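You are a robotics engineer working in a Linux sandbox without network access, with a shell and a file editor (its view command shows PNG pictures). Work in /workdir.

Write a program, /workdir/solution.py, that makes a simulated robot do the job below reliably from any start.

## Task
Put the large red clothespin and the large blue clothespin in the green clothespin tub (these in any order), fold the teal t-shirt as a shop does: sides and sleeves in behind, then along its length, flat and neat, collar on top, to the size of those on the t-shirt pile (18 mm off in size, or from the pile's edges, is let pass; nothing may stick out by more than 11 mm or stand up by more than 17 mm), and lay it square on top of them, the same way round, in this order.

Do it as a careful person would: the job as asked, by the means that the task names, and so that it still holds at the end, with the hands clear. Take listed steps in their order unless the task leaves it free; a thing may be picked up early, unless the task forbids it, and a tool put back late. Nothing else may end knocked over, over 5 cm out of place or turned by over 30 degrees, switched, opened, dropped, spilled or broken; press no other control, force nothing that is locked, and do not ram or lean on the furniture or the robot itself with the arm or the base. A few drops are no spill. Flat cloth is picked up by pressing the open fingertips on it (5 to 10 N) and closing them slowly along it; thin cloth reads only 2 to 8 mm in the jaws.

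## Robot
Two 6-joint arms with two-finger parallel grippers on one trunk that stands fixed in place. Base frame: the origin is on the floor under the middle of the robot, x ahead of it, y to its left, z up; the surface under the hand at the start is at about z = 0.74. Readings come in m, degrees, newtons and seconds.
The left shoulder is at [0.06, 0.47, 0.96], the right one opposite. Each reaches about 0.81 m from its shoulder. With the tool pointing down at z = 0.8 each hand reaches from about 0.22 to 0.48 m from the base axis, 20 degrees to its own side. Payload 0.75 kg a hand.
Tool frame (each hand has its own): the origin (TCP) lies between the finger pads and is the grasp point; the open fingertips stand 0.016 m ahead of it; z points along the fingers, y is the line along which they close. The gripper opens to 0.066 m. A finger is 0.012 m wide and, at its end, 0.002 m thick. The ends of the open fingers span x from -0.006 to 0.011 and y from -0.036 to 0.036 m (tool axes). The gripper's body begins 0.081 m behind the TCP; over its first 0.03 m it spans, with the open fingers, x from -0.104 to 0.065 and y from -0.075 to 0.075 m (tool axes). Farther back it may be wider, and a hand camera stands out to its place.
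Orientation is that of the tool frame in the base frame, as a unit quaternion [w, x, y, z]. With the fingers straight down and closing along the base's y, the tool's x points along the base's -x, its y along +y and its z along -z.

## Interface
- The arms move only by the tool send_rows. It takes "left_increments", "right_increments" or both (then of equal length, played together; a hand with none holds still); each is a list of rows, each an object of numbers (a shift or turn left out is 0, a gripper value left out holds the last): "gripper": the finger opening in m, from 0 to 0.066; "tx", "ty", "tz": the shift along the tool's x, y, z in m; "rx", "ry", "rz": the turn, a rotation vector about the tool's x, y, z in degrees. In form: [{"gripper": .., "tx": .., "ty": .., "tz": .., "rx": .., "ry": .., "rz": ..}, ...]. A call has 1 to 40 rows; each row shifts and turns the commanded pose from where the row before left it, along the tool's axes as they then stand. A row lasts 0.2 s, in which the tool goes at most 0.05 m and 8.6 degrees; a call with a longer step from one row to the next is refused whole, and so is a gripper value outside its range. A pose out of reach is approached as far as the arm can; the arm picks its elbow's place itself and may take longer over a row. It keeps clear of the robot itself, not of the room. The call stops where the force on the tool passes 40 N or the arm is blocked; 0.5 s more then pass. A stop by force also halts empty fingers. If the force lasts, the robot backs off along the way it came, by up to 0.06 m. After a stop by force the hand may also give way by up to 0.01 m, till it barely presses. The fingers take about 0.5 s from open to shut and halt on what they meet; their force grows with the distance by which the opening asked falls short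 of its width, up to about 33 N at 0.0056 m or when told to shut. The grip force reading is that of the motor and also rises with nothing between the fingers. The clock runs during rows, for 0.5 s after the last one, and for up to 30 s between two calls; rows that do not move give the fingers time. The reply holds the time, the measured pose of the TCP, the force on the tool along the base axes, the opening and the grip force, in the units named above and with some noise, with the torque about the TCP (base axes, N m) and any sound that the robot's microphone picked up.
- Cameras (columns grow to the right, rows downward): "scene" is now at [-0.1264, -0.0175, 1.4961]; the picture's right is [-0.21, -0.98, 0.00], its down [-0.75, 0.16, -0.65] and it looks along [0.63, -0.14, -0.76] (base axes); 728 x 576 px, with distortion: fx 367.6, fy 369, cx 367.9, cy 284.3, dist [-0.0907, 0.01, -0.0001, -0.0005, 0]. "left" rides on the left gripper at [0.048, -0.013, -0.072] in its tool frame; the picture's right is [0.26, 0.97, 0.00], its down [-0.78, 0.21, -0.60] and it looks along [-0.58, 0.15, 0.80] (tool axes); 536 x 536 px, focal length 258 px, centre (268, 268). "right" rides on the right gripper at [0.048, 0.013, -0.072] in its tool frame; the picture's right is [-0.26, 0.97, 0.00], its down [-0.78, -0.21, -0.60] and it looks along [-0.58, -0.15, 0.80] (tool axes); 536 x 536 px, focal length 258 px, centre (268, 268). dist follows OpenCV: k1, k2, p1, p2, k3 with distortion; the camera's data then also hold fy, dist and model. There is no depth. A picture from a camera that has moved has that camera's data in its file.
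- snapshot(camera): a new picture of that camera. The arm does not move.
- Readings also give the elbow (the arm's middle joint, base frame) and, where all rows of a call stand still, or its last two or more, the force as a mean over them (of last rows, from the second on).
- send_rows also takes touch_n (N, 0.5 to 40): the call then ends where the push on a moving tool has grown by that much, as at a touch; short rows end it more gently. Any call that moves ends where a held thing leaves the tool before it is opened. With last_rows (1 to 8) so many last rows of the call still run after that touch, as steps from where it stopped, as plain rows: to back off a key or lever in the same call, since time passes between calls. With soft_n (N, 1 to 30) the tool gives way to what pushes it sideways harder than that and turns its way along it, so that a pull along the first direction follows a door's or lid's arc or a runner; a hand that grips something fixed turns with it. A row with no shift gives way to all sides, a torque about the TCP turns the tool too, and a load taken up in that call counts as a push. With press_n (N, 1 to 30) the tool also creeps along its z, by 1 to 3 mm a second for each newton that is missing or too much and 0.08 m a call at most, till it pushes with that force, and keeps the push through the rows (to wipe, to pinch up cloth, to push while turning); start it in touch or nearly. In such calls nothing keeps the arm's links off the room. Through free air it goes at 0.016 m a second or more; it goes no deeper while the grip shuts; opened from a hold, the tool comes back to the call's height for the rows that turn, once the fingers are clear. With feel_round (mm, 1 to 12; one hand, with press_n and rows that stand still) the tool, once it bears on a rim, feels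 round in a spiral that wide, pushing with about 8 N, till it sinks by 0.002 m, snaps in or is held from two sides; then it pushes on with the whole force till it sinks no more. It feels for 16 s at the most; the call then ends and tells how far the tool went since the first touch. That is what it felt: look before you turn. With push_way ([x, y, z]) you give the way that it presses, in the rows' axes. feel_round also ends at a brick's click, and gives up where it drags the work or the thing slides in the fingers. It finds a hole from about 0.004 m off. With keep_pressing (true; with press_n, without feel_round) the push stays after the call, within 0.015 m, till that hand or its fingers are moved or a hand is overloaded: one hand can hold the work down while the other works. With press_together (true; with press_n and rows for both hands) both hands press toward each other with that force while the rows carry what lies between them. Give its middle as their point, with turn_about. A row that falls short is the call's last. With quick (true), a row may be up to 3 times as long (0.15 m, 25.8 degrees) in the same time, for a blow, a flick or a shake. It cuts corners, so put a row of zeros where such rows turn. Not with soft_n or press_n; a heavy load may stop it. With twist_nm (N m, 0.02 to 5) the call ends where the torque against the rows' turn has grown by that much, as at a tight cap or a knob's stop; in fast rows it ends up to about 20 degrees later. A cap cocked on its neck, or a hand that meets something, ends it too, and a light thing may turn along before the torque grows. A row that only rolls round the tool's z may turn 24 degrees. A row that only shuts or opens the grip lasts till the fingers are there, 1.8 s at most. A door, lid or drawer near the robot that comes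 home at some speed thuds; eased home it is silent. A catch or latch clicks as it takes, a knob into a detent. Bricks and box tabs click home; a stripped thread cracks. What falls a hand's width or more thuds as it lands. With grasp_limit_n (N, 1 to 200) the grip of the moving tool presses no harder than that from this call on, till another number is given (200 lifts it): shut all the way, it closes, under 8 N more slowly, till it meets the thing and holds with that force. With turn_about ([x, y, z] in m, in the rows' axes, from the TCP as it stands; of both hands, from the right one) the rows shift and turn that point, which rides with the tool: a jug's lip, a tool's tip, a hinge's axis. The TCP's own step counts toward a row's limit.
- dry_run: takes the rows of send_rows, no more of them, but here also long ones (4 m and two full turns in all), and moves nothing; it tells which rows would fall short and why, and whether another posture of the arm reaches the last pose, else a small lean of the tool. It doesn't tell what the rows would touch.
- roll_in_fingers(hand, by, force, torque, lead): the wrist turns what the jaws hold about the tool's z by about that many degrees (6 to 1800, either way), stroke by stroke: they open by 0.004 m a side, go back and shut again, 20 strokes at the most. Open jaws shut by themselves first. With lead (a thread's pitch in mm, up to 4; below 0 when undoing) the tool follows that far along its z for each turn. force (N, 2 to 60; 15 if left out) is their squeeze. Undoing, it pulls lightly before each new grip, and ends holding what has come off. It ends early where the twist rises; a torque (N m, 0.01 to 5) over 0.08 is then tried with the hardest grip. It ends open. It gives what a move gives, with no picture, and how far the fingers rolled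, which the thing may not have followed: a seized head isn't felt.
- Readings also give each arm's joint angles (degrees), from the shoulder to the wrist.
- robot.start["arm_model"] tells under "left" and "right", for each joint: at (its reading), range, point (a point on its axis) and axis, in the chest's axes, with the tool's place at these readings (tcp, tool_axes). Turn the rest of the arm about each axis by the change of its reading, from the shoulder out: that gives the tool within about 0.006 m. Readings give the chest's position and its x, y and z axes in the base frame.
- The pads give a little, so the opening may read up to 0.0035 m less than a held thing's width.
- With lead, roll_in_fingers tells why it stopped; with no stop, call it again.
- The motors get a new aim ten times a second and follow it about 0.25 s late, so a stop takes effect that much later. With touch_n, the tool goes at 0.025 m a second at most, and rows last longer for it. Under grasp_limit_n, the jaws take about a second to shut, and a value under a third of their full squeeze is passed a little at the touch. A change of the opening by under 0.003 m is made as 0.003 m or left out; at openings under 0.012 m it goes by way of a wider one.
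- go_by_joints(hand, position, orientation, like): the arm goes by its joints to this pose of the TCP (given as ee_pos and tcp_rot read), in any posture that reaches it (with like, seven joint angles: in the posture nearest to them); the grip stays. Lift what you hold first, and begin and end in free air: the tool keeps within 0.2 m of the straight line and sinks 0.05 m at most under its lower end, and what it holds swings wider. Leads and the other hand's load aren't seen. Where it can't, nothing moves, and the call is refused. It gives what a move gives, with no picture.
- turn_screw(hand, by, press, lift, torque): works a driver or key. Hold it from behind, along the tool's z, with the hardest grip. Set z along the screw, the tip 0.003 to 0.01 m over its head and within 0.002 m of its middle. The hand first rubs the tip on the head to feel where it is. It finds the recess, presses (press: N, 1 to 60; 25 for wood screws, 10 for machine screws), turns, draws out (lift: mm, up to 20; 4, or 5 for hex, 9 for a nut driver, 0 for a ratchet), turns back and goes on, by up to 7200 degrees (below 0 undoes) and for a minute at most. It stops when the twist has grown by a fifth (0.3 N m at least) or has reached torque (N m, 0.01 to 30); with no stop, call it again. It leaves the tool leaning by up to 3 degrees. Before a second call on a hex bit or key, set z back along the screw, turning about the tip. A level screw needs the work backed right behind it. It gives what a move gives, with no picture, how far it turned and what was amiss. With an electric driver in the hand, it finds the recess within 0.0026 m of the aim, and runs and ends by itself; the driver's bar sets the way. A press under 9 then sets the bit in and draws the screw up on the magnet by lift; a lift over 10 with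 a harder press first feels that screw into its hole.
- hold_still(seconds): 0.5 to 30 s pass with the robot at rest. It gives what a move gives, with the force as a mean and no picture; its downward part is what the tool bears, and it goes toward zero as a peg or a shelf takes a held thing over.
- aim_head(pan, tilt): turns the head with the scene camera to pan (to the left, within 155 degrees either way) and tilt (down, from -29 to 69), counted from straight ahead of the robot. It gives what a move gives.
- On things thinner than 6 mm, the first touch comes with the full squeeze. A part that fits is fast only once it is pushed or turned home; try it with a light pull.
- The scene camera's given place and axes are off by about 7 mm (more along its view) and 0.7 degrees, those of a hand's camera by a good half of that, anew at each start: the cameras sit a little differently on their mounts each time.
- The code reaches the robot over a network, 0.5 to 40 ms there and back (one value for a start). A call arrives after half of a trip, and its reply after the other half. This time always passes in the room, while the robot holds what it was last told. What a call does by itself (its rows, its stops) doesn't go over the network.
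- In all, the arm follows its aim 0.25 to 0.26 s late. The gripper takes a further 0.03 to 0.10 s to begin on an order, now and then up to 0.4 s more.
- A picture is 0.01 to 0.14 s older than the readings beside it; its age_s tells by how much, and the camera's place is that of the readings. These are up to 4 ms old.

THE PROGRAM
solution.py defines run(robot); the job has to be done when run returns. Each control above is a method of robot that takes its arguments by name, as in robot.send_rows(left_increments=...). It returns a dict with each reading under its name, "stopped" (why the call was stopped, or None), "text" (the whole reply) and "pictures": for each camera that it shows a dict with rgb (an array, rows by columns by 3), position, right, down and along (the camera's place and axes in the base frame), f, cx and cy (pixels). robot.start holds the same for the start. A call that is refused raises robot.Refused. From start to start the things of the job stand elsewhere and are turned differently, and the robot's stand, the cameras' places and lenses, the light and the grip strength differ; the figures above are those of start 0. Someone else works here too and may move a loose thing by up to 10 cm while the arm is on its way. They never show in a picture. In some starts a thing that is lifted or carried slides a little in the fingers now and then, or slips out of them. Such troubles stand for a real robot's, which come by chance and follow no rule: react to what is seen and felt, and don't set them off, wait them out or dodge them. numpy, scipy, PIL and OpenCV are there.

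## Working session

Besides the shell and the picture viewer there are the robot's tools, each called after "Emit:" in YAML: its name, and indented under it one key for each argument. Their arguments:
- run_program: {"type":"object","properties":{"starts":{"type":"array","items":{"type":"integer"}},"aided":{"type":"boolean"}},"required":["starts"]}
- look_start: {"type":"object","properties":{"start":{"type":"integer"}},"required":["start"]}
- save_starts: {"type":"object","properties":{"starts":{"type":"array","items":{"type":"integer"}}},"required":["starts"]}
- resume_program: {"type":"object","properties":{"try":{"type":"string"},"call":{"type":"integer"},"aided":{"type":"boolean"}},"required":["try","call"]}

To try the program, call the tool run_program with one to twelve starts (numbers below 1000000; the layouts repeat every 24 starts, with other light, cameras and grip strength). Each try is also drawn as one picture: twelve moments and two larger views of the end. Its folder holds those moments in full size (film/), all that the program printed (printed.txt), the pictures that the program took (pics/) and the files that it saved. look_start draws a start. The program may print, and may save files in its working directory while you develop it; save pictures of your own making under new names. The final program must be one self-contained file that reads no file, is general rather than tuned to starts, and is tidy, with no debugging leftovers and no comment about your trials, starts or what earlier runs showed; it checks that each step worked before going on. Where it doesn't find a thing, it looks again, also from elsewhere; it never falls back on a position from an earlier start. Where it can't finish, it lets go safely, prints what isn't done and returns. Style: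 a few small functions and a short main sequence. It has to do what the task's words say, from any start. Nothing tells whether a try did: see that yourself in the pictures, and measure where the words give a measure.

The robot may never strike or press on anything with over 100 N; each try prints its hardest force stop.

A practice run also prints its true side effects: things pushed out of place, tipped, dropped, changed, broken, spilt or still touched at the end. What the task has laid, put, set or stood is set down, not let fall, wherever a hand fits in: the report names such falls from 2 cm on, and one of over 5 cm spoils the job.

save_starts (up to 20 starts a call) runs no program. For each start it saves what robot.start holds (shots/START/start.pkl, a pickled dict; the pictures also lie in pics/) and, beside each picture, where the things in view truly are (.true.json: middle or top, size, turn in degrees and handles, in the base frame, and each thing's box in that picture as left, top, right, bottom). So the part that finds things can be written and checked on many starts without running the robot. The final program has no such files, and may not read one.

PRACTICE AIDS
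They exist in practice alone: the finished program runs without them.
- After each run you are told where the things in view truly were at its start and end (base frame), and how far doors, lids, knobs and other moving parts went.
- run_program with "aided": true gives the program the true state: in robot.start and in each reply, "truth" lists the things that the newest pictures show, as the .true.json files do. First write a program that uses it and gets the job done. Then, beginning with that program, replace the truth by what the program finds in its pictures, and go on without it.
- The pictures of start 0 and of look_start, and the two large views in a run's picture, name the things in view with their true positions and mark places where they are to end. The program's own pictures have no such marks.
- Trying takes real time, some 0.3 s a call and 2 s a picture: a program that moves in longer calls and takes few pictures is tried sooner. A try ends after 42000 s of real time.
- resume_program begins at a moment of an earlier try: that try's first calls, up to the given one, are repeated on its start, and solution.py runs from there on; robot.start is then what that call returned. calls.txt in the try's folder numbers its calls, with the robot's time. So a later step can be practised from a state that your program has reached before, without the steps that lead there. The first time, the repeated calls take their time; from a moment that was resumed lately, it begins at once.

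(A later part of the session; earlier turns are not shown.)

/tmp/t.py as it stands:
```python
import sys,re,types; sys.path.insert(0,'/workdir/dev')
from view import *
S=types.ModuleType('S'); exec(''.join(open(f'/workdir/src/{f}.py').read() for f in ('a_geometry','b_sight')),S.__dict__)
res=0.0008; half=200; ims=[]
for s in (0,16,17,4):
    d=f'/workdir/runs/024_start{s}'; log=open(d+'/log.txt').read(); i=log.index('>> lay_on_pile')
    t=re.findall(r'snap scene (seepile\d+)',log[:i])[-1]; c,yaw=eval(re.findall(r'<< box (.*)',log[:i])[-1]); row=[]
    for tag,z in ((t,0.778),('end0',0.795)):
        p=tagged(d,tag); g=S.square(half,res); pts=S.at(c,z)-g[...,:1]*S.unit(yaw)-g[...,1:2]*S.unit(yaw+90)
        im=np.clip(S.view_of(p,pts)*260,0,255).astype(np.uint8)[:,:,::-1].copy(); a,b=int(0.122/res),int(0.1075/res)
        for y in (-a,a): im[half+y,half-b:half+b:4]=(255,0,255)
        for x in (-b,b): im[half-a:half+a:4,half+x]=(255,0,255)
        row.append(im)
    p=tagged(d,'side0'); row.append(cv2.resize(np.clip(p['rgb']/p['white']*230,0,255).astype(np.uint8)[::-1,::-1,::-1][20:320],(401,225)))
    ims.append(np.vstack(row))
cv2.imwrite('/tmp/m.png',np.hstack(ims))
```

```bash
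cd /workdir && cat src/d_shirt.py
```

```text
# ---------------------------------------------------------------- pinching cloth

def on_cloth(hand, point, yaw=None):
    """The fingertips on a point of the table, leaning if they can so that both touch it."""
    way = radial(hand, point)
    if yaw is not None and abs(near_angle(yaw, way) - way) < 40:
        way = near_angle(yaw, way)
    pose = reach(hand, point + UP * (TABLE + 0.012), yaw, toward=way)
    return shifted(pose, point + UP * TABLE - tips(pose))


def sunk(poses, opening, depth):
    """The poses with their lower fingertips this far below what they stand on."""
    return {h: landed(pose, opening, tips(pose)[2] - depth) for h, pose in poses.items()}


def pressed(poses, opening, depth, slant):
    """Sunk poses that allow for the arm: it is stiffer near its shoulder, and pressing makes the fingertips creep away from it."""
    def press(hand, pose):
        down = depth * min(1, apart(pose, SHOULDER[hand]) / 0.46) ** 1.5
        return landed(shifted(pose, -unit(radial(hand, pose)) * slant * down), opening, tips(pose)[2] - down)

    return {h: press(h, pose) for h, pose in poses.items()}


def hover(arms, poses, opening):
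    """Holds the open hands just over the cloth and corrects their poses for what the arms lag."""
    low = sunk(poses, opening, 0)
    arms.play(leg(raised(low, 0.075), opening), leg(raised(low, 0.027)))
    return {h: shifted(pose, (arms.aim[h] - arms.pose(h))[:3] * [0.6, 0.6, 0.8]) for h, pose in poses.items()}


def nip(arms, poses, opening, least, slant=0.0):
    """Presses the open fingertips on the cloth and closes them slowly along it, harder where they catch too little."""
    hands = list(poses)
    for depth in (0.012, 0.018, 0.025):
        arms.play(leg(sunk(poses, opening, -0.015), opening), leg(sunk(poses, opening, -0.003)),
                  leg(pressed(poses, opening, depth - 0.003, slant), step=0.016),
                  leg(pressed(poses, 0.014, depth + 0.003, slant), 0.014, rows=3), leg(pressed(poses, 0, depth, slant), 0.0))
        poses = {h: pose for h, pose in poses.items() if arms.width(h) < least}
        if not poses or depth > 0.02:
            break
        opening = min(opening + 0.007, 0.066)
        arms.play(leg(sunk(poses, 0, 0), 0.03, rows=2), leg(sunk(poses, opening, -0.03), opening))
    need(all(map(arms.holds, hands)), 'the fingers caught no cloth')


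def within_reach(hand, point, scene):
    """The point, or else the nearest one on the cloth's edge that the hand can reach."""
    outline = cloth(scene, TABLE + 0.004 + point[2]) + UP * point[2]
    points = np.vstack([point, inward(outline, outline, 0.012)])
    points = points[(apart(points.T, SHOULDER[hand]) < 0.715) & (points[:, 0] > 0.275)]
    need(len(points), 'the t-shirt is out of reach')
    return points[apart(points.T, point).argmin()]


def pinch(arms, scene, points, yaws=None, least=0.0015):
    """Takes the cloth at these points, which each hand looks for again from close by."""
    points = {h: within_reach(h, point, scene) for h, point in points.items()}
    need(len(points) == 1 or apart(*points.values()) > 0.16, 'the hands would meet')
    poses = hover(arms, {h: on_cloth(h, point, yaws and yaws[h]) for h, point in points.items()}, 0.042)
    for hand, point in points.items():
        off = offset(scene, arms.look(hand), point + UP * (TABLE + 0.006), 'teal')
        arms.learn(scene, off)
        poses[hand] = shifted(poses[hand], off)
    nip(arms, poses, 0.042, least)
    return {h: at(tips(pose), 0) for h, pose in poses.items()}


def carry(arms, *legs):
    arms.play(*legs)
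    need(all(map(arms.holds, HANDS)), 'the t-shirt slipped out')


# ---------------------------------------------------------------- laying the shirt out

def lay_toward(arms, site):
    """Lifts the shirt between both hands and lays it down toward the robot."""
    left, right = (at(tips(arms.aim[h]), 0) for h in HANDS)
    span, angle, yaws = apart(left, right), near_angle(heading(left - right), 90, 360), {h: arms.aim[h][3] for h in HANDS}

    def hold(point, z, part=1.0, lean=0):
        turn = (92 - angle) * part
        return leg(pair(point, span, angle + turn, z, {h: yaws[h] + turn / 2 for h in HANDS}, lean), step=0.04)

    carry(arms, hold((left + right) / 2, 0.9, 0.1), hold([0.48, site.y + 0.06], 1.15, 0.55, 20),
          hold([0.68, site.y], 1.2, lean=20), leg(HANDS, rows=2),
          *(hold([site.near + x, site.y], z) for x, z in ((0.36, 1.1), (0.18, 0.91), (0.04, 0.79), (0, 0.768))))
    let_go(arms)


def take_trailing(arms, holder, angle):
    """Draws the shirt out with one hand and takes the tip that trails with the other."""
    way = ((0.44, 0.05, 1.0), (0.42, -0.07, 1.28), (0.42, -0.07, 1.28), (0.4, 0.17, 1.07), (0.38, 0.38, 0.86))
    dangle(arms, holder, *([x, y * SIDE[holder], z] for x, y, z in way))
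    scene = arms.look()
    outline = cloth(scene)
    pinch(arms, scene, {OTHER[holder]: inward(tip(outline, angle), outline, 0.012)})


def spread(arms, site, scene, outline):
    """Draws a heap out by a tip, takes the tip that trails and lays the shirt down between the two."""
    twice, site.handled = site.handled, True
    first = inward(tip(outline, 85), outline, 0.016)
    if apart(first, SHOULDER['left']) > 0.695:
        pinch(arms, scene, {'right': first})
        carry_on = reach('right', [0.45, 0.08, 0.775], arms.aim['right'][3])
        arms.play(leg(raised({'right': arms.aim['right']}, 0.05)), leg({'right': carry_on}, step=0.03))
        let_go(arms, hands=['right'])
        scene = arms.look()
        outline = cloth(scene)
        first = inward(tip(outline, 85), outline, 0.016)
    pinch(arms, scene, {'left': first}, {'left': heading(first - outline.mean(0)) - 105})
    take_trailing(arms, 'left', -90 if twice else -50)
    if twice:
        arms.play(leg({'left': moved('left', arms.aim['left'], -UP * 0.09)}))
        let_go(arms, hands=['left'])
        take_trailing(arms, 'right', 90)
    lay_toward(arms, site)


def turn_over(arms, site, scene, outline):
    """Lays a shirt that is spread askew down anew, by its far tip and the end that lies farther from it."""
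    far = tip(outline, 0)
    end = max(tip(outline, 90), tip(outline, -90), key=lambda point: apart(point, far))
    points = sorted((inward(point, outline, 0.012) for point in (far, end)), key=lambda point: -point[1])
    pinch(arms, scene, dict(zip(HANDS, points)))
    lay_toward(arms, site)


def lay_by_hem(arms, site, scene, outline, angle):
    """Lets the shirt hang from the hem's corners and lays it down away from the robot."""
    corners = [inward(tip(outline, angle + 180 + aside), outline, 0.008) for aside in (-45, 45)]
    points = pinch(arms, scene, dict(zip(HANDS, sorted(corners, key=lambda point: -point[1]))))
    span, end = apart(*points.values()), min(site.near + 0.39, 0.685)
    way = ((0.47, 1.0, 20), (0.32, 1.27, 35), (0.2, 1.27, 35), (0.2, 1.27, 35), (0.28, 1.16, 25),
           (end - 0.17, 0.91, 20), (end - 0.04, 0.79, 20), (end, 0.765, 20))
    carry(arms, *(leg(pair([x, site.y * (0.7 - x) / 0.5], span, 90, z, lean=lean), rows=2) for x, z, lean in way))
    let_go(arms)


def lay_by_side(arms, site, scene, outline, angle, side):
    """Takes one side by hem and shoulder and lays it nearest to the robot, the collar to the right."""
    corner, angle = side_line(outline, angle, side)
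    u, v = unit(angle), unit(angle + 90) * side
    hem = corner - v * 0.016 + u * (ends(outline, corner, angle, -0.022 * side)[0] + 0.016)
    shoulder = corner - v * 0.027 + u * (ends(outline, corner, angle, -0.022 * side)[1] - 0.014)
    while apart(hem, SHOULDER['left']) > 0.68 and apart(hem, corner) < 0.08:
        hem = hem + u * 0.003
    while shoulder[0] < site.near and apart(shoulder, corner) > 0.33:
        shoulder = shoulder - u * 0.003
    pinch(arms, scene, {'left': hem, 'right': shoulder})
    lay_toward(arms, site)


def fold_lines(outline, angle):
    """The frame of a shirt that lies crosswise, taken from its far edge, and its neck (or None)."""
    corner, angle = side_line(outline, angle, 1)
    origin = corner - unit(angle + 90) * BODY_WIDTH / 2
    return origin, angle, collar(outline, origin, angle)


def next_move(scene, outline, moves):
    """The step and its arguments that bring the shirt nearer to lying flat and crosswise, front up."""
    (angle, misfit), size = hem_angle(outline), area(outline)
    if misfit < 0.0105 and abs(angle + 90) < 30 and size > 0.11:
        origin, angle, neck = fold_lines(outline, angle)
        ready = size > 0.135 and neck is not None and abs((neck - origin) @ unit(angle + 90)) < 0.035
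        return None if ready and front_rib(scene, neck, angle) > 0.052 else (lay_by_side, angle, 1)
    if misfit < 0.008 and abs(angle + 180) < 30 and np.ptp(outline @ unit(angle)) > 0.435:
        return lay_by_side, angle, -1
    if misfit < (0.011 if size > 0.085 else 0.008) and abs(near_angle(angle, 0)) < 60:
        return lay_by_hem, angle
    return (turn_over,) if moves and np.ptp(outline[:, 1]) > 0.42 else (spread,)


def lay_out(arms, site):
    moves = []
    while len(moves) < 16:
        scene = arms.look()
        outline = cloth(scene)
        move = next_move(scene, outline, moves)
        if move is None:
            return scene
        step, *args = (spread,) if moves[-4:] == [move[0]] * 4 else move
        moves.append(step)
        with suppress(Miss):
            attempt(arms, 1, step, site, scene, outline, *args)
    raise Miss('the t-shirt does not come to lie flat')


# ---------------------------------------------------------------- folding

def take_far_fold(arms, scene):
    """Lifts the shirt at hem and shoulder by the line on which its far side is to fold; returns that line's length."""
    outline = cloth(scene)
    origin, angle, neck = fold_lines(outline, hem_angle(outline)[0])
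    u, v = unit(angle), unit(angle + 90)
    at_hem, at_shoulder = FAR_FOLD['left'], FAR_FOLD['right'] + np.clip((neck - origin) @ v, -0.02, 0.02)
    points = {'left': origin + v * at_hem + u * (ends(outline, origin, angle, at_hem)[0] + 0.014),
              'right': origin + v * at_shoulder + u * (ends(outline, origin, angle, at_shoulder)[1] - 0.017)}
    yaws = {'left': angle, 'right': angle + 180}
    points = pinch(arms, scene, points, yaws, 0.0033)
    span = apart(*points.values()) + 0.014
    carry(arms, leg(pair(sum(points.values()) / 2 - v * 0.04, span, angle + 180, 0.9, yaws), step=0.035))
    return span


def far_fold_at(site, span, x, z, backs=(0, 0), step=0.03):
    """The held line so far beyond the strip's near edge and above the table."""
    u, v = unit(STRIP_ANGLE), unit(STRIP_ANGLE + 90)
    return leg({h: reach(h, at(site.strip, TABLE + z) + u * along + v * (x + FAR_FOLD[h] - 0.19 - back), STRIP_ANGLE + 90 - 90 * SIDE[h])
                for h, along, back in zip(HANDS, (-0.228, span - 0.228), backs)}, step=step)


def lay_in_z(arms, site, span, wider):
    """Lets the shirt hang from its far fold and lays it down in a Z, so that both sides go in behind."""
    def hold(x, z, step, more=wider, backs=(0, 0.016)):
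        return far_fold_at(site, span, x + more, z + more, backs, step)

    carry(arms, far_fold_at(site, span, 0.15, 0.2, step=0.04), hold(0.205, 0.413, 0.04, 0), leg(HANDS, rows=2),
          hold(0.115, 0.358, 0.027, 0), hold(0.035, 0.278, 0.027, 0), hold(-0.05, 0.198, 0.027), hold(-0.035, 0.168, 0.027),
          hold(0.074, 0.116, 0.022, backs=(0, 0)), hold(0.13, 0.066, 0.022, backs=(0, 0)),
          far_fold_at(site, span, 0.19 + 2 * wider, 0.028, step=0.022))


def fold_sides(arms, site, scene):
    span, wider = take_far_fold(arms, scene), STRIP_WIDTH - 0.193
    for _ in range(4):
        lay_in_z(arms, site, span, wider)
        lack = STRIP_WIDTH - np.diff(edges(cloth(arms.look(), TABLE + 0.008), site.strip, STRIP_ANGLE, (-0.04, 0.04))).mean()
        if abs(lack) < 0.005:
            break
        wider += np.clip(0.8 * lack, -0.015, 0.015)
    let_go(arms, 0.022)


def edges(outline, origin, angle, stations):
    """How far to the left of a line the outline's right and left edges lie, at these distances along it."""
    return np.array([ends(outline, origin + unit(angle) * along, angle + 90, 0) for along in stations])


def strip_of(scene):
    """Outline, direction and cross-fold middle of the shirt with its sides folded in."""
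    outline = cloth(scene, TABLE + 0.008)
    corners, angles = zip(*(side_line(outline, STRIP_ANGLE, side, 0.08, 0.36) for side in (1, -1)))
    origin, angle = np.mean(corners, 0), np.mean(angles)
    length = ((outline - origin) @ unit(angle)).max()
    need(length > SHIRT_LENGTH - 0.03 and np.ptp(outline @ unit(angle + 90)) < PILE_WIDTH + 0.03, 'the sides are not folded in')
    middle = origin + unit(angle) * (length / 2 + 0.006)
    return outline, angle, middle + unit(angle + 90) * (edges(outline, middle, angle, (-0.04, 0.04)).mean() - 0.002)


def take_middle(arms, angle, middle):
    """Pinches all layers of the strip on its cross fold; the hands lean apart to come close, and line up by seeing each other."""
    u, v = unit(angle), unit(angle + 90)
    for span in np.arange(GRIP_SPAN, 0.14, 0.004):
        poses = {h: straddling(h, at(middle, TABLE) + v * s * span / 2, angle, 38, 0, (1, 5, 5)) for h, s in SIDE.items()}
        if sum(SIDE[h] * (pose[:3] + rot(pose).apply(GRIPPER_CORNER)) for h, pose in poses.items()) @ v > 0.008:
            break
    poses = hover(arms, poses, BITE)
    left, right = (tips_aside(arms.look(OTHER[h]), tips(arms.pose(h)), angle, BITE) for h in HANDS)
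    ahead = np.clip((left - right) / 2, -0.018, 0.018) - 0.002
    nip(arms, {h: shifted(pose, -u * SIDE[h] * ahead / 2) for h, pose in poses.items()}, BITE, 0.0056, 0.65)


class Hang:
    """The strip as it hangs folded in half between the hands."""

    def __init__(self, arms, angle, middle):
        v = unit(angle + 90)
        self.asides = {h: (tips(arms.pose(h)) - middle) @ v for h in HANDS}
        self.outs = {h: -SIDE[h] * np.degrees(np.arcsin(rot(arms.aim[h]).apply(UP) @ v)) for h in HANDS}
        self.roll, self.wider = 22, 0.013

    def at(self, point, z, angle, pitch=0, roll=1.0, part=1.0, step=0.03):
        return leg({h: straddling(h, at(point, z) + unit(angle + 90) * (self.asides[h] + SIDE[h] * part * self.wider / 2), angle,
                                  self.outs[h] + roll * self.roll, pitch, (1, 1.2, 3)) for h in HANDS}, step=step)

    def over(self, pile, along, height, pitch, roll=1.0, step=0.022):
        return self.at(pile[0] + unit(pile[1]) * (along - PILE_LENGTH / 2), PILE_TOP + height, pile[1], pitch, roll, step=step)


def lift_middle(arms, hang, angle, middle, pile):
    turn = pile[1] - angle
    carry(arms, hang.at(middle, 0.82, angle, roll=0, part=0.5, step=0.02),
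          hang.at([0.37, middle[1] - 0.03], 0.99, angle + turn * 0.2, 8, 0.1), hang.at([0.41, 0.03], 1.055, angle + turn * 0.55, 15, 0.2),
          hang.at([0.47, -0.06], 1.06, angle + turn * 0.9, 28, 0.6))


def drape(arms, hang, pile):
    """Lets the hanging ends down behind the pile's far edge and draws the fold nearly to its near edge."""
    carry(arms, hang.over(pile, 0.278, 0.272, 38, step=0.035), leg(HANDS, rows=2), hang.over(pile, 0.278, 0.215, 36),
          hang.over(pile, 0.23, 0.195, 32), hang.over(pile, 0.167, 0.15, 26), hang.over(pile, 0.1, 0.088, 19, 0.8),
          hang.over(pile, 0.055, 0.048, 15, 0.6), hang.over(pile, 0.03, 0.028, 14, 0.5, 0.015))


def lay_on_pile(arms, strip, pile):
    """Lifts the strip, which folds it in half, and draws it over the pile with the hem's half below."""
    _, angle, middle = strip
    take_middle(arms, angle, middle)
    hang, aim = Hang(arms, angle, middle), pile
    lift_middle(arms, hang, angle, middle, pile)
    for tries_left in (2, 1, 0):
        drape(arms, hang, aim)
        outline = cloth(arms.look(), PILE_TOP + 0.018)
        aside = edges(outline, *pile, (0.06, 0.085)).mean()
        if abs(aside) < 0.008 or not tries_left:
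            break
        aim = aim[0] - unit(pile[1] + 90) * np.clip(0.7 * aside, -0.015, 0.015), pile[1]
        carry(arms, hang.over(aim, 0.1, 0.13, 20, 0.8, 0.04), hang.over(aim, 0.18, 0.21, 31, step=0.04))
    overhang = np.percentile((outline - pile[0]) @ unit(pile[1]), 92) - 0.114
    poses = hang.over(aim, 0.03 - np.clip(overhang, 0, 0.025), 0.023, 14, 0.5)[0]
    arms.play(leg({h: shifted(pose, at(arms.aim[h] - arms.pose(h), 0) * 0.8) for h, pose in poses.items()}, step=0.01))
    leave_fold(arms)
    pat_flat(arms, *pile)
    check_edges(arms, *pile)


def leave_fold(arms):
    arms.play(leg(HANDS, 0.03, rows=3),
              leg({h: moved(h, arms.aim[h], UP * 0.007 - rot(arms.aim[h]).apply(UP) * 0.035) for h in HANDS}, step=0.014))
    park(arms)


def pat_flat(arms, middle, yaw):
    """Presses the fold and then the rest of the folded shirt down with the open fingertips."""
    spots = ((-0.095, -0.045, 0), (-0.095, 0.045, 0), (-0.075, 0, 0), (-0.05, -0.08, 90), (0.04, -0.085, 90),
             (0.04, 0.085, 90), (-0.05, 0.08, 90), (-0.04, 0, 0), (0.02, 0, 0))
    legs = []
    for u, v, turn in spots:
        pose = reach('right', at(middle + unit(yaw) * u + unit(yaw + 90) * v, 0.8), yaw + turn)
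        above, down = ({'right': landed(pose, 0.066, PILE_TOP + height)} for height in (0.054, 0.002))
        legs += [leg(above, 0.066), leg(down, step=0.02), leg(['right']), leg(above)]
    arms.play(leg(raised(legs[0][0], 0.05)), *legs)
    park(arms, ['right'])


def check_edges(arms, middle, yaw):
    outline = cloth(arms.look(), PILE_TOP + 0.014) - middle
    out = np.array([np.percentile(outline @ unit(yaw + turn), 95) for turn in (0, 180, 90, -90)])
    out -= np.repeat([PILE_LENGTH, PILE_WIDTH], 2) / 2
    need(abs(out).max() < 0.03, 'the t-shirt does not lie square on the pile')


# ---------------------------------------------------------------- the pile

def see_pile(arms):
    """The outline of the pile's top t-shirt."""
    arms.play(leg({'right': reach('right', [0.6, -0.6, 1.12], 0)}))
    scene = arms.look()
    for colour, z in (('orange', PILE_TOP - 0.01), ('teal', PILE_TOP + 0.012)):
        with suppress(Miss):
            outline = cloth(scene, z, colour, GRID[GRID[:, 0, 0] < 0.85][:, GRID[0, :, 1] < 0.05])
            if 0.036 < area(outline) < 0.06:
                return outline
    raise Miss('the t-shirt pile is not seen')


def push_pile(arms, pile, goal, lean, lag):
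    """Pushes the pile's side with both fingertips, along the arc that ends at the goal."""
    (centre, yaw), turn = pile, goal[1] - pile[1]
    chord = (goal[0] - centre) / np.sinc(turn / 360)
    along, across = chord @ unit(yaw + turn / 2), chord @ unit(yaw + turn / 2 + 90)
    side = np.copysign(1, across)
    lever = np.clip((0.008 * np.radians(turn) - side * PILE_WIDTH / 2 * along) / (side * max(abs(across), 0.01)), -0.06, 0.06)

    def at_side(part, gap, height=0.002):
        now, mean = yaw + turn * part, yaw + turn * part / 2
        point = centre + (unit(mean) * along + unit(mean + 90) * across) * part * np.sinc(part * turn / 360)
        point = point + unit(now) * lever - unit(now + 90) * side * (PILE_WIDTH / 2 + gap)
        pose = moved('right', pose_at(at(point, 0.76), now + 90 * side, lean, now + 90 * side), toward=now)
        opening = min(0.066, 0.007 / (1e-6 + abs(rot(pose).apply([0, 1, 0])[2])))
        pose = landed(tips_over(pose, point), opening, TABLE + 0.002)
        return leg({'right': moved('right', pose, UP * (height - 0.002))}, opening, 0.02 if height < 0.01 else 0.045)

    arms.play(at_side(0, 0.043, 0.12), at_side(0, 0.043), *(at_side(part, 0.012 - (0.012 + lag) * part) for part in np.linspace(0, 1, 8)),
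              at_side(1, 0.037), at_side(1, 0.037, 0.12))


def move_pile(arms, site, goal):
    """The pile goes square to the side that is pushed, so a long way is made of two arcs."""
    for _ in range(5):
        (middle, yaw), stage = site.pile, goal
        way = goal[0] - middle
        if abs(way @ unit(yaw + 90)) < 0.02:
            break
        if np.linalg.norm(way) > 0.19:
            turned = np.clip(2 * near_angle(heading(way) - 90, 0) - (yaw + goal[1]) / 2, -33, 33)
            stage = middle + unit((yaw + turned) / 2 + 90) * way[1] * 0.55, turned
        push_pile(arms, site.pile, stage, *((22, 0.011) if site.covered else (15, 0.003)))
        site.pile = box(see_pile(arms))


def put_pile_back(arms, site):
    if site.pile_home:
        move_pile(arms, site, site.pile_home)
        park(arms, ['right'])
        need(apart(site.pile[0], site.pile_home[0]) < 0.045, 'the pile is not where it stood')


def pull_off(arms, site):
    """Takes a badly laid t-shirt off the pile again."""
    scene = arms.look()
    outline = cloth(scene)
    point = inward(tip(outline, 90), outline, 0.012)
    if apart(point, site.pile[0]) < 0.21:
        point = site.pile[0] + unit(site.pile[1] + 90) * 0.085 + UP * 0.05
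    pinch(arms, scene, {'left': point})
    arms.play(leg(raised({'left': arms.aim['left']}, 0.09)))
    lower_in_heap(arms, 'left')
    let_go(arms)
    site.pile, site.covered = box(see_pile(arms)), False


def fold_onto_pile(arms, site):
    """Folds the shirt and lays it on the pile, which is brought within reach of both hands for that."""
    if site.covered:
        attempt(arms, 3, pull_off, site)
    put_pile_back(arms, site)
    fold_sides(arms, site, lay_out(arms, site))
    strip = strip_of(arms.look())
    site.pile = box(see_pile(arms))
    site.pile_home = site.pile_home or site.pile
    move_pile(arms, site, (at([max(0.408, site.near + 0.115), strip[0][:, 1].min() - 0.108], 0), 17))
    site.covered = True
    lay_on_pile(arms, strip, site.pile)


# ---------------------------------------------------------------- the job

class Site:
    """Where on the table the work is done, and what has become of the shirt, the pile and the tub so far."""

    def __init__(self, arms):
        front, self.left = table_edges(arms.look())
        self.near = max(0.285, front + 0.028)
        self.strip = at([max(0.405, front + 0.165), min(0.14, self.left - 0.26)], 0)
        self.y = np.clip(see_pile(arms)[:, 1].max() + 0.29, 0, 0.06)
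        self.handled = self.covered = False
        self.pile = self.pile_home = self.tub_home = None
        park(arms, ['right'])


def stow_pins(arms, site):
    attempt(arms, 4, stow_pin, site, 'red', -0.014)
    attempt(arms, 4, stow_pin, site, 'blue', 0.014)


def clear_room(arms, site):
    site.tub_home = site.tub_home or find(arms, 'green', site)[1]
    aside = min(0.43, site.left - 0.08)
    carry_tub(arms, site, at([0.83 - 0.4 * aside, aside], 0))


def put_tub_back(arms, site):
    if site.tub_home:
        carry_tub(arms, site, site.tub_home[0])


def done(arms, what, tries, step, *args):
    """Whether a part of the job worked; if it did not, the hands have let go and that is printed."""
    try:
        return attempt(arms, tries, step, *args) or True
    except Miss as trouble:
        print(f'Not done: {what} ({trouble})')


def run(robot):
    arms = Arms(robot)
    robot.aim_head(pan=0, tilt=46)
    park(arms)
    site = done(arms, 'any of the job', 2, Site)
    if site and done(arms, 'the clothespins and the t-shirt', 1, stow_pins, site):
        if done(arms, 'the t-shirt', 3, clear_room, site):
            done(arms, 'the t-shirt', 3, fold_onto_pile, site)
        done(arms, 'putting the pile back', 2, put_pile_back, site)
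        done(arms, 'putting the tub back', 3, put_tub_back, site)
```

```bash
cd /workdir && cat dev/hooks.py dev/x.py dev/b.sh dev/mk.py
```

```text
# ================================================================ development hooks
import sys, time
LAYOUT = {(0.553, 0.215): 0, (0.531, 0.215): 1, (0.615, 0.159): 2, (0.46, 0.087): 3, (0.554, 0.218): 4, (0.544, 0.256): 5, (0.586, 0.096): 6, (0.534, 0.153): 7, (0.541, 0.194): 8, (0.449, 0.037): 9, (0.465, 0.265): 10, (0.522, 0.044): 11, (0.604, 0.17): 12, (0.545, 0.276): 13, (0.592, 0.271): 14, (0.564, 0.336): 15, (0.532, 0.129): 16, (0.576, 0.312): 17, (0.461, 0.0): 18, (0.631, 0.127): 19, (0.571, 0.119): 20, (0.639, 0.137): 21, (0.577, 0.123): 22, (0.463, 0.253): 23}
DEV = type('Dev', (), dict(n=0, t0=time.time(), truth=None, tags={}, arms=None, layout=None, pile={}))

def log(*a):
    with open('log.txt', 'a') as f: f.write(' '.join(str(np.round(x, 3)) if isinstance(x, (np.ndarray, float)) else str(x) for x in a) + '\n')

class Spy:
    def __init__(s, robot): s.robot, s.start, s.Refused = robot, robot.start, robot.Refused
    def __getattr__(s, name):
        def call(**kw):
            r = getattr(s.robot, name)(**kw); DEV.n += 1
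            for t in r.get('truth', []):
                if 'teal' in t['name']: DEV.truth = t
                if 'folded' in t['name']: DEV.pile[t['name'].split()[1]] = t
            if name == 'send_rows':
                A = DEV.arms; A.reading = r
                for h in HANDS:
                    if h + '_increments' in kw:
                        p = A.pose(h)
                        log(f"#{DEV.n} t={r['t']} r={time.time()-DEV.t0:.0f} {h[0]} {np.round(p[:3],3)} {np.round(p[3:]).astype(int)} err={np.round((p-A.aim[h])[:3]*1000).astype(int)} F={r[h+'_wrist_force']} w={A.width(h)}")
                x = ' | '.join(l for l in r['text'].split('\n') if not l.startswith(('left_', 'right_', 'chest', 'head', 'stops so far', 'left joints', 'right joints', 't:')))
                if x: log('   !!', x[:220])
            return r
        return call

_look, _init = Arms.look, Arms.__init__
def _new_init(s, robot):
    DEV.arms = s; _init(s, robot)
def _new_look(s, camera='scene', tag=None):
    pic = _look(s, camera)
    if tag is None:
        f = sys._getframe(1)
        while f.f_code.co_name in ('hover', 'pinch', 'wrapped', '<genexpr>'): f = f.f_back
        name = f.f_code.co_name.replace('_', '') + ('' if camera == 'scene' else camera[0].upper())
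        DEV.tags[name] = DEV.tags.get(name, -1) + 1; tag = f'{name}{DEV.tags[name]}'
    t = DEV.truth
    log(f"#{DEV.n} snap {camera} {tag}", *([f"own={t['own_corners']} neck={t['neck']} open={t['lies_open']} top={t['top_z']}", t.get('corners') if tag.startswith('end') else ''] if t and camera == 'scene' else []), pic['error'] if camera == 'scene' else '')
    if camera == 'scene' and DEV.pile and not tag.startswith(('find', 'overtub', 'layout', 'spread', 'take', 'foldsides')):
        log('   PILE', tag, {k: [b for a, b in v.items() if a not in ('name', 'box', 'size')] for k, v in DEV.pile.items()})
    np.savez_compressed(f'tag_{tag}.npz', **{k: np.array(v) for k, v in pic.items() if k in ('white', 'rgb', 'position', 'right', 'down', 'along', 'f', 'fy', 'cx', 'cy', 'dist')})
    return pic
Arms.look, Arms.__init__ = _new_look, _new_init

def brief(x):
    if isinstance(x, np.ndarray): return np.round(x, 3).tolist() if x.size < 7 else '[..]'
    if isinstance(x, (float, np.floating)): return round(float(x), 3)
    if isinstance(x, dict): return 'pic' if 'rgb' in x else {k: brief(v) for k, v in x.items()}
    if isinstance(x, (tuple, list)): return [brief(v) for v in x]
    if isinstance(x, Arms): return 'A'
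    if isinstance(x, Site): return 'S'
    if hasattr(x, '__name__'): return x.__name__
    return brief(vars(x)) if hasattr(x, '__dict__') else x

def trace(name, enter=True):
    f = globals()[name]
    def wrapped(*a, **k):
        if enter: log('>>', name, brief(a[1:]))
        try: r = f(*a, **k)
        except Miss as m:
            log('MISS', name, m); raise
        if r is not None or not enter: log('<<', name, brief(r))
        return r
    wrapped.__name__ = name; globals()[name] = wrapped

def start_tracing():
    for n in 'stow_pin carry_tub spread turn_over lay_by_hem lay_by_side fold_sides take_middle lay_on_pile push_pile put_down pinch pull_off put_pile_back'.split(): trace(n)
    for n in 'locate in_tub offset hem_angle fold_lines front_rib box strip_of table_edges tips_aside'.split(): trace(n, False)

_run = run
def run(robot):
    T = {t['name']: t for t in robot.start.get('truth', [])}
    if 'peg tub' in T: DEV.layout = LAYOUT.get(tuple(T['peg tub']['top'][:2]))
    if 'experiment' in globals(): experiment()
    start_tracing()
    _run(Spy(robot))

def experiment():
    global attempt, leave_fold, edges, check_edges
    _edges, _leave, _attempt = edges, leave_fold, attempt
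    def edges(*a):
        e = _edges(*a); log('   edges', sys._getframe(1).f_code.co_name, (e * 1000).astype(int).tolist()); return e
    def packet(arms, pile, tag):
        o = cloth(arms.look('scene', tag), PILE_TOP + 0.014)
        e = _edges(o, pile[0], pile[1], (-0.1, -0.05, 0, 0.05, 0.085)); f = _edges(o, pile[0], pile[1] - 90, (-0.08, -0.055, 0, 0.055, 0.08))
        log('PACKET', tag, 'R', (e[:, 0] * 1000).astype(int), 'L', (e[:, 1] * 1000).astype(int), 'near', (f[:, 0] * 1000).astype(int), 'far', (f[:, 1] * 1000).astype(int))
    def leave_fold(arms):
        f = sys._getframe(1).f_locals; pile = f['pile']; log('HANG', brief(f['hang']))
        packet(arms, pile, 'pulled'); _leave(arms); packet(arms, pile, 'end0')
    def check_edges(arms, *pile):
        packet(arms, pile, 'end1'); c, yaw = pile
        with suppress(Miss):
            P = {h: pose_at(at(c + unit(yaw + 90) * s * 0.3, 0.778), yaw - 90 * s, 28, yaw - 90 * s) for h, s in SIDE.items()}
            arms.play(leg({h: moved(h, p, UP * 0.1) for h, p in P.items()}, 0.066), leg({h: moved(h, p) for h, p in P.items()}))
            arms.look('left', 'sideL'); arms.look('right', 'sideR')
            park(arms)
    def attempt(arms, tries, step, *args):
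        return _attempt(arms, 2 if step.__name__ == 'fold_onto_pile' else tries, step, *args)
#!/bin/sh
cd /workdir && python3 dev/mk.py src/a_geometry.py src/b_sight.py src/c_arms.py src/d_shirt.py dev/hooks.py "$@" && python3 -c "import solution"
import sys
open('/workdir/solution.py','w').write('\n'.join(open(f).read() for f in sys.argv[1:]))
```

```bash
cd /workdir && cp -r src src_027 && cat dev/pk.py dev/true.py dev/view.py dev/lay.py dev/t.py dev/fake.py && COLS=6 RES=0.00105 python3 dev/pk.py 027 all end1 && python3 dev/true.py 027 end1
```

```text
"""pk.py run starts tags: packets in the pile's frame (last seen pile pose before the lay)"""
import sys,re; sys.path.insert(0,'/workdir/dev')
from view import *
import types
S=types.ModuleType('S'); exec(''.join(open(f'/workdir/src/{f}.py').read() for f in ('a_geometry','b_sight')),S.__dict__)
run=sys.argv[1]; starts=sys.argv[2].split(','); tags=sys.argv[3].split(','); res=float(os.environ.get('RES',0.0014)); half=int(0.165/res)
if starts==['all']: starts=sorted([d.split('start')[-1] for d in glob.glob(f'/workdir/runs/{run}_start*')],key=int)
ims=[]
for s in starts:
    d=f'/workdir/runs/{run}_start{s}'; log=open(d+'/log.txt').read()
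    if '>> lay_on_pile' not in log: continue
    for t in tags:
        p=tagged(d,t); im=np.zeros((2*half+1,2*half+1,3),np.uint8)
        if p is not None:
            i=log.index(f'snap scene {t} '); c,yaw=eval(re.findall(r'<< box (.*)',log[:i])[-1]); m=re.search(r'top=(\S+)',log[i:log.index('\n',i)])
            g=S.square(half,res); pts=S.at(c,0.795)-g[...,:1]*S.unit(yaw)-g[...,1:2]*S.unit(yaw+90)
            im=np.clip(S.view_of(p,pts)*250,0,255).astype(np.uint8)[:,:,::-1].copy()
            a,b=int(0.122/res),int(0.1075/res)
            for y in (-a,a): im[half+y,half-b:half+b:4]=(255,0,255)
            for x in (-b,b): im[half-a:half+a:4,half+x]=(255,0,255)
            cv2.putText(im,f'{s} {t} {m and m[1]}',(2,13),0,0.45,(0,0,200),1,cv2.LINE_AA)
        ims.append(im)
cols=int(os.environ.get('COLS',0)) or len(tags)
while len(ims)%cols: ims.append(np.zeros_like(ims[0]))
cv2.imwrite('/tmp/m.png',np.vstack([np.hstack(ims[k:k+cols]) for k in range(0,len(ims),cols)]))
"""true.py run tag..: the packet's true corners in the orange shirt's true frame"""
import sys,re,glob,numpy as np
run=sys.argv[1]
U=lambda a:np.array([np.cos(np.radians(a)),np.sin(np.radians(a))])
for tag in sys.argv[2:]:
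  rows=[]
  for s in sorted([int(d.split('start')[-1]) for d in glob.glob(f'/workdir/runs/{run}_start*')]):
    L=open(f'/workdir/runs/{run}_start{s}/log.txt').read()
    m=re.search(rf'snap scene {tag} own=(\[\[.*?\]\]) neck=(\[.*?\]) open=\S+ top=(\S+) (\[\[.*?\]\])',L)
    if not m: continue
    P=eval(re.search(rf'PILE {tag} (.*)',L)[1]); c=np.array(P['orange'][0][:2]); a=P['orange'][1]+90
    F=lambda p:np.round((np.array(p)[...,:2]-c)@np.c_[U(a),U(a+90)]*1000).astype(int)
    b=eval(re.findall(r'<< box (.*)',L[:m.start()])[-1])
    k=F(eval(m[4])); k=k[np.argsort(np.arctan2(k[:,1],k[:,0]))]
    print(tag,s,'corners',k.tolist(),'hem',F(eval(m[1]))[:2].tolist(),'neck',F(eval(m[2])),'top',m[3],'| seen',F(b[0]),round(b[1]-a,1),'yellow',F(P['yellow'][0]) if 'yellow' in P else '')
"""view.py run starts tags [x0 x1 y0 y1 res z]: top views of tagged pictures, one row a start"""
import sys, glob, os; sys.path.insert(0,'/workdir/dev')
from cam import *
def tagged(d,t):
    f=f'{d}/tag_{t}.npz'
    if not os.path.exists(f): return None
    return {k:(v if v.ndim else float(v)) for k,v in np.load(f).items()}
def panel(d,t,box):
    x0,x1,y0,y1,res,z=box; raw=t.startswith('@'); p=tagged(d,t.lstrip('@'))
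    H,W=len(np.arange(x1,x0,-res)),len(np.arange(y1,y0,-res))
    if p is None: return np.zeros((H,W,3),np.uint8)
    if raw:
        im=p['rgb']
        if im.shape[1]>600: im=im[20:450,150:650]
        im=cv2.resize(im,(W,H),interpolation=cv2.INTER_AREA)
    else:
        im=ortho(p,z,x0,x1,y0,y1,res)
        for x in np.arange(-1,1.01,0.1):
            r=int(round((x1-x)/res)); c=int(round((y1-x)/res))
            if 0<=r<H: im[r,::6]=(255,0,255)
            if 0<=c<W: im[::6,c]=(255,0,255)
    im=im.copy(); cv2.putText(im,d.split('start')[-1]+' '+t,(3,13),0,0.45,(0,0,0),1,cv2.LINE_AA)
    return im[:,:,::-1]
if __name__=='__main__':
    run=sys.argv[1]; starts=sys.argv[2].split(','); tags=sys.argv[3].split(',')
    box=[0.2,0.8,-0.33,0.33,0.0025,0.745]; cols=int(os.environ.get('COLS',0))
    for k,v in enumerate(sys.argv[4:]): box[k]=float(v)
    if starts==['all']: starts=sorted([d.split('start')[-1] for d in glob.glob(f'/workdir/runs/{run}_start*')],key=int)
    ims=[panel(f'/workdir/runs/{run}_start{s}',t,box) for s in starts for t in tags]
    cols=cols or len(tags)
    while len(ims)%cols: ims.append(np.zeros_like(ims[0]))
    cv2.imwrite('/tmp/m.png',np.vstack([np.hstack(ims[k:k+cols]) for k in range(0,len(ims),cols)]))
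import sys,re,glob
for run in sys.argv[1:]:
  for s in sorted([int(d.split('start')[-1]) for d in glob.glob(f'/workdir/runs/{run}_start*')]):
    L=open(f'/workdir/runs/{run}_start{s}/log.txt').read(); out=''
    for l in L.split('\n'):
        m=re.match(r'>> (spread|turn_over|lay_by_hem|lay_by_side|fold_sides|lay_on_pile|push_pile|stow_pin|carry_tub)',l)
        if m: out+=' '+dict(spread='Sp',turn_over='Tu',lay_by_hem='He',lay_by_side='Si',fold_sides='FOLD',lay_on_pile='LAY',push_pile='p',stow_pin='pin',carry_tub='tub')[m[1]]+('2' if m[1]=='spread' and 'True]' in l else '-' if m[1]=='lay_by_side' and l.endswith('-1]') else '')
        m=re.match(r'MISS (spread|turn_over|lay_by_hem|lay_by_side|fold_sides|lay_on_pile|push_pile|stow_pin|carry_tub|strip_of) (.*)',l)
        if m: out+='('+('nocloth' if 'no cloth' in l else 'slip' if 'slipped' in l else 'STOP' if 'stopped' in l else m[2][:22])+')'
    t=re.findall(r't=(\S+) r=(\d+)',L)
    print(run,s,out,t[-1] if t else '')
"""Dry run of the shirt stages with made-up pictures: python3 dev/t.py [layout ...]"""
import sys,glob,os; sys.path[:0]=['/workdir','/workdir/dev']
from fake import *
from view import tagged
import solution as S, cv2
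os.makedirs('/tmp/dry',exist_ok=True); os.chdir('/tmp/dry'); open('log.txt','w').close()
S.offset=lambda *a: np.zeros(3)
real=lambda t,s=0: tagged(f'/workdir/runs/020_start{s}',t)
base=real('flat')
def synth(poly,pile=None,Y=0):
    p=dict(base); im=np.zeros_like(p['rgb']); im[:]=p['white'].astype(np.uint8)
    if pile is not None:
        q=np.array([pile+S.unit(Y)[:2]*a*0.114+S.unit(Y+90)[:2]*b*0.104 for a,b in ((1,1),(1,-1),(-1,-1),(-1,1))])
        cv2.fillPoly(im,[(S.project(p,np.c_[q,np.full(4,0.78)])*16).astype(np.int32)],(225,115,50),shift=4)
    uv=S.project(p,np.c_[poly,np.full(len(poly),0.745)]); cv2.fillPoly(im,[(uv*16).astype(np.int32)],(70,150,150),shift=4)
    p['rgb']=im; return p
half=[(0,0.172),(0.26,0.172),(0.255,0.2),(0.36,0.25),(0.415,0.165),(0.447,0.1075),(0.48,0.055),(0.466,0.02)]
sh=np.array(half+[(u,-v) for u,v in half[::-1]])
def place(uv,o,a): return np.array(o)+uv[:,:1]*S.unit(a)[:2]+uv[:,1:]*S.unit(a+90)[:2]
X=float(os.environ.get('X',0.405))
def script():
    strip=lambda: place(np.c_[sh[:,0]-0.238,sh[:,1].clip(-0.095,0.095)],[X,0.14],S.STRIP_ANGLE)
    pk=np.c_[np.maximum(sh[:,0],0.238)-0.36,np.clip(sh[:,1],-0.1075,0.1075)]
    return dict(layout=[real('heap'),real('lay1'),real('flat'),real('R')], spread=[synth(np.array([[0.38,0.38],[0.33,0.1],[0.36,-0.02],[0.42,0.0],[0.5,-0.02],[0.5,0.1]]))],
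      foldontopile=[synth(strip())], seepile=[synth(strip(),[0.48,-0.52],0)]*2+[synth(strip(),[0.45,-0.35],18),synth(strip(),[max(0.415,X-0.045),-0.205],14)]+[synth(place(pk,[0.48,-0.52],0))]*3, foldsides=[synth(strip())]*49, leavefold=[synth(place(pk,[0.415,-0.2],14))]*9, layonpile=[synth(place(pk,[max(0.415,X-0.045)+0.015,-0.2],14))]*4, packet=[synth(place(pk,[0.415,-0.2],14))]*9, checkedges=[synth(place(pk,[0.415,-0.2],14))]*9, init=[real('start')])
class F(Fake):
    def snapshot(s,camera):
        f=sys._getframe(1)
        while f.f_code.co_name in ('call','look','_new_look','wrapped','<genexpr>'): f=f.f_back
        q=s.pics.get(f.f_code.co_name.replace('_',''),[]) if camera=='scene' else []
        return {'pictures':{camera:q.pop(0) if q else base}}
    def send_rows(s,**k):
        k0=k; n=max(len(v) for v in k.values())
        for i in range(n):
            r=Fake.send_rows(s,**{a:v[i:i+1] for a,v in k.items()}); r['t']=round(r['t']-0.5*(i<n-1),1)
            P=[]
            for h in S.HANDS:
                R=Rot.from_quat(np.roll(r[h+'_tcp_rot'],-1)); P.append(r[h+'_ee_pos']+R.apply(BODY))
            d=S.cKDTree(P[0]).query(P[1])[0].min()
            if d<0.02: print('CLOSE',round(d,3),r['t'],np.round(r['left_ee_pos'],3))
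        for h in S.HANDS:
            if r[h+'_grip_width']==0.004: r[h+'_grip_width']=0.007
        return r
BODY=np.array([[x,y,z] for x in np.linspace(-0.104,0.065,18) for y in np.linspace(-0.075,0.075,7) for z in (-0.081,-0.111) if abs(y)<0.03 or abs(x)<0.035])
S.stow_pin=S.carry_tub=lambda *a: None
S.find=lambda *a: (None,(np.zeros(3),0))
for N in [int(a) for a in sys.argv[1:]] or [0]:
    R=F(N,{}); 
    if hasattr(S,'experiment'):
        S.DEV.layout=N; S.experiment(); del S.experiment
    R.pics=script(); R.start['pictures']['scene']=base; S.run(R); print(N,R.r['t'])
"""Run solution.py against a kinematic stand-in that replays given pictures."""
import sys, pickle, json, os, numpy as np
sys.path.insert(0,'/workdir/dev'); from cam import load
from scipy.spatial.transform import Rotation as Rot
class Fake:
    class Refused(Exception): pass
    def __init__(s,n,pics):
        s.start=pickle.load(open(f'/workdir/shots/{n}/start.pkl','rb')); s.truth=json.load(open(f'/workdir/shots/{n}/pics/000_scene.true.json'))['things']
        s.start['truth']=s.truth; s.r=dict(s.start); s.pics=pics; s.rows=0; s.tag=None
    def aim_head(s,**k): return s.r
    def send_rows(s,**k):
        s.r=dict(s.r); s.r['stopped']=None; s.r['text']=''
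        for h in ('left','right'):
            rows=k.get(h+'_increments',[]); assert len(rows)<=40
            p=np.array(s.r[h+'_ee_pos'],float); R=Rot.from_quat(np.roll(s.r[h+'_tcp_rot'],-1))
            for row in rows:
                t=[row.get(a,0) for a in ('tx','ty','tz')]; w=[row.get(a,0) for a in ('rx','ry','rz')]
                assert np.linalg.norm(t)<=0.05 and np.linalg.norm(w)<=8.6,(t,w)
                p=p+R.apply(t); R=R*Rot.from_rotvec(w,degrees=True)
                if 'gripper' in row: assert 0<=row['gripper']<=0.066; s.r[h+'_grip_width']=max(row['gripper'],0.004)
                sh=np.array([0.06,0.47 if h=='left' else -0.47,0.96]); d=np.linalg.norm(p-R.apply([0,0,0.2])-sh)
                if d>0.596: print('FAR',h,np.round(p,3),round(d,3))
                w=p-R.apply([0,0,0.2])-sh; yw=np.degrees(np.arctan2(w[1],w[0])); el=np.degrees(np.arcsin(w[2]/d)-np.arccos(min((d*d-0.0035)/(0.6*d),1)))
                F=Rot.from_euler('ZY',[yw,-(90+el)],degrees=True)*Rot.from_matrix(np.diag([-1.,1,-1])); q=(F.inv()*R).as_euler('ZYZ',degrees=True)
                if abs(q[0])>135 or q[1]<12 or q[1]>122 or abs(q[2])>171: print('WRIST',h,np.round(p,3),np.round(q),'t',s.r['t'])
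                body=p+R.apply([[x,y,-0.081] for x in (-0.104,0.065) for y in (-0.075,0.075)])
                if body[:,2].min()<0.742: print('LOW',h,np.round(p,3),round(body[:,2].min(),3))
                if ((body[:,0]<0.17)&(body[:,2]<0.835)).any(): print('PLATE',h,np.round(p,3))
            s.r[h+'_ee_pos']=list(p); s.r[h+'_tcp_rot']=list(np.roll(R.as_quat(),1))
        s.rows+=max(len(v) for a,v in k.items() if a.endswith('increments')); s.r['t']=round(s.r['t']+0.5+0.2*max(len(v) for a,v in k.items() if a.endswith('increments')),1)
        return s.r
    def snapshot(s,camera):
        tag=sys._getframe(2).f_locals.get('tag')
        p,tr=s.pics(camera,tag)
        return {'pictures':{camera:p},'truth':tr or s.truth}
end1 2 corners [[-117, -108], [131, -69], [127, 62], [-109, 84]] hem [[122, 7], [132, -41]] neck [ 95 -25] top 0.817 | seen [3 3] 0.1 yellow [12  1]
end1 8 corners [[-107, -106], [128, -78], [85, 104], [-119, 82]] hem [[113, 14], [131, -48]] neck [109 -16] top 0.814 | seen [2 1] 0.9 yellow [11  2]
end1 9 corners [[-109, -94], [134, -80], [111, 103], [-113, 94]] hem [[117, 51], [136, -50]] neck [104 -16] top 0.811 | seen [4 0] 1.2 yellow [11 -1]
end1 11 corners [[-90, -121], [140, -83], [93, 107], [-140, 68]] hem [[104, 65], [143, -63]] neck [84 10] top 0.815 | seen [3 3] 0.6 yellow [11 -2]
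end1 12 corners [[-121, -94], [102, -103], [124, 97], [-95, 90]] hem [[129, 57], [122, -74]] neck [ 99 -54] top 0.813 | seen [ 9 -2] 0.6 yellow [10 -4]
end1 13 corners [[-113, -90], [117, -97], [84, 117], [-125, 97]] hem [[103, 30], [123, -65]] neck [103  24] top 0.81 | seen [-9 -2] 0.4 yellow [12  4]
end1 14 corners [[-123, -86], [125, -84], [123, 91], [-107, 101]] hem [[118, 27], [127, -67]] neck [ 97 -24] top 0.811 | seen [-4  1] 0.0 yellow [10 -2]
end1 18 corners [[-107, -98], [131, -105], [117, 114], [-110, 97]] hem [[120, 65], [135, -95]] neck [99 -6] top 0.816 | seen [2 2] -0.1 yellow [13 -1]
end1 19 corners [[-138, -76], [68, -128], [123, 79], [-100, 109]] hem [[123, 42], [87, -68]] neck [105 -20] top 0.811 | seen [-2 -5] -0.3 yellow [10  0]
end1 20 corners [[-118, -111], [131, -66], [108, 88], [-122, 94]] hem [[108, 39], [130, -57]] neck [ 87 -24] top 0.824 | seen [-2 -7] 0.2 yellow [12  0]
end1 21 corners [[-126, -78], [108, -82], [82, 124], [-121, 94]] hem [[96, 41], [108, -62]] neck [ 97 -18] top 0.813 | seen [-4 -4] -0.1 yellow [9 2]
end1 22 corners [[-123, -83], [99, -111], [99, 114], [-122, 100]] hem [[102, 76], [111, -74]] neck [97  9] top 0.823 | seen [-3  4] -0.1 yellow [ 9 -2]
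```

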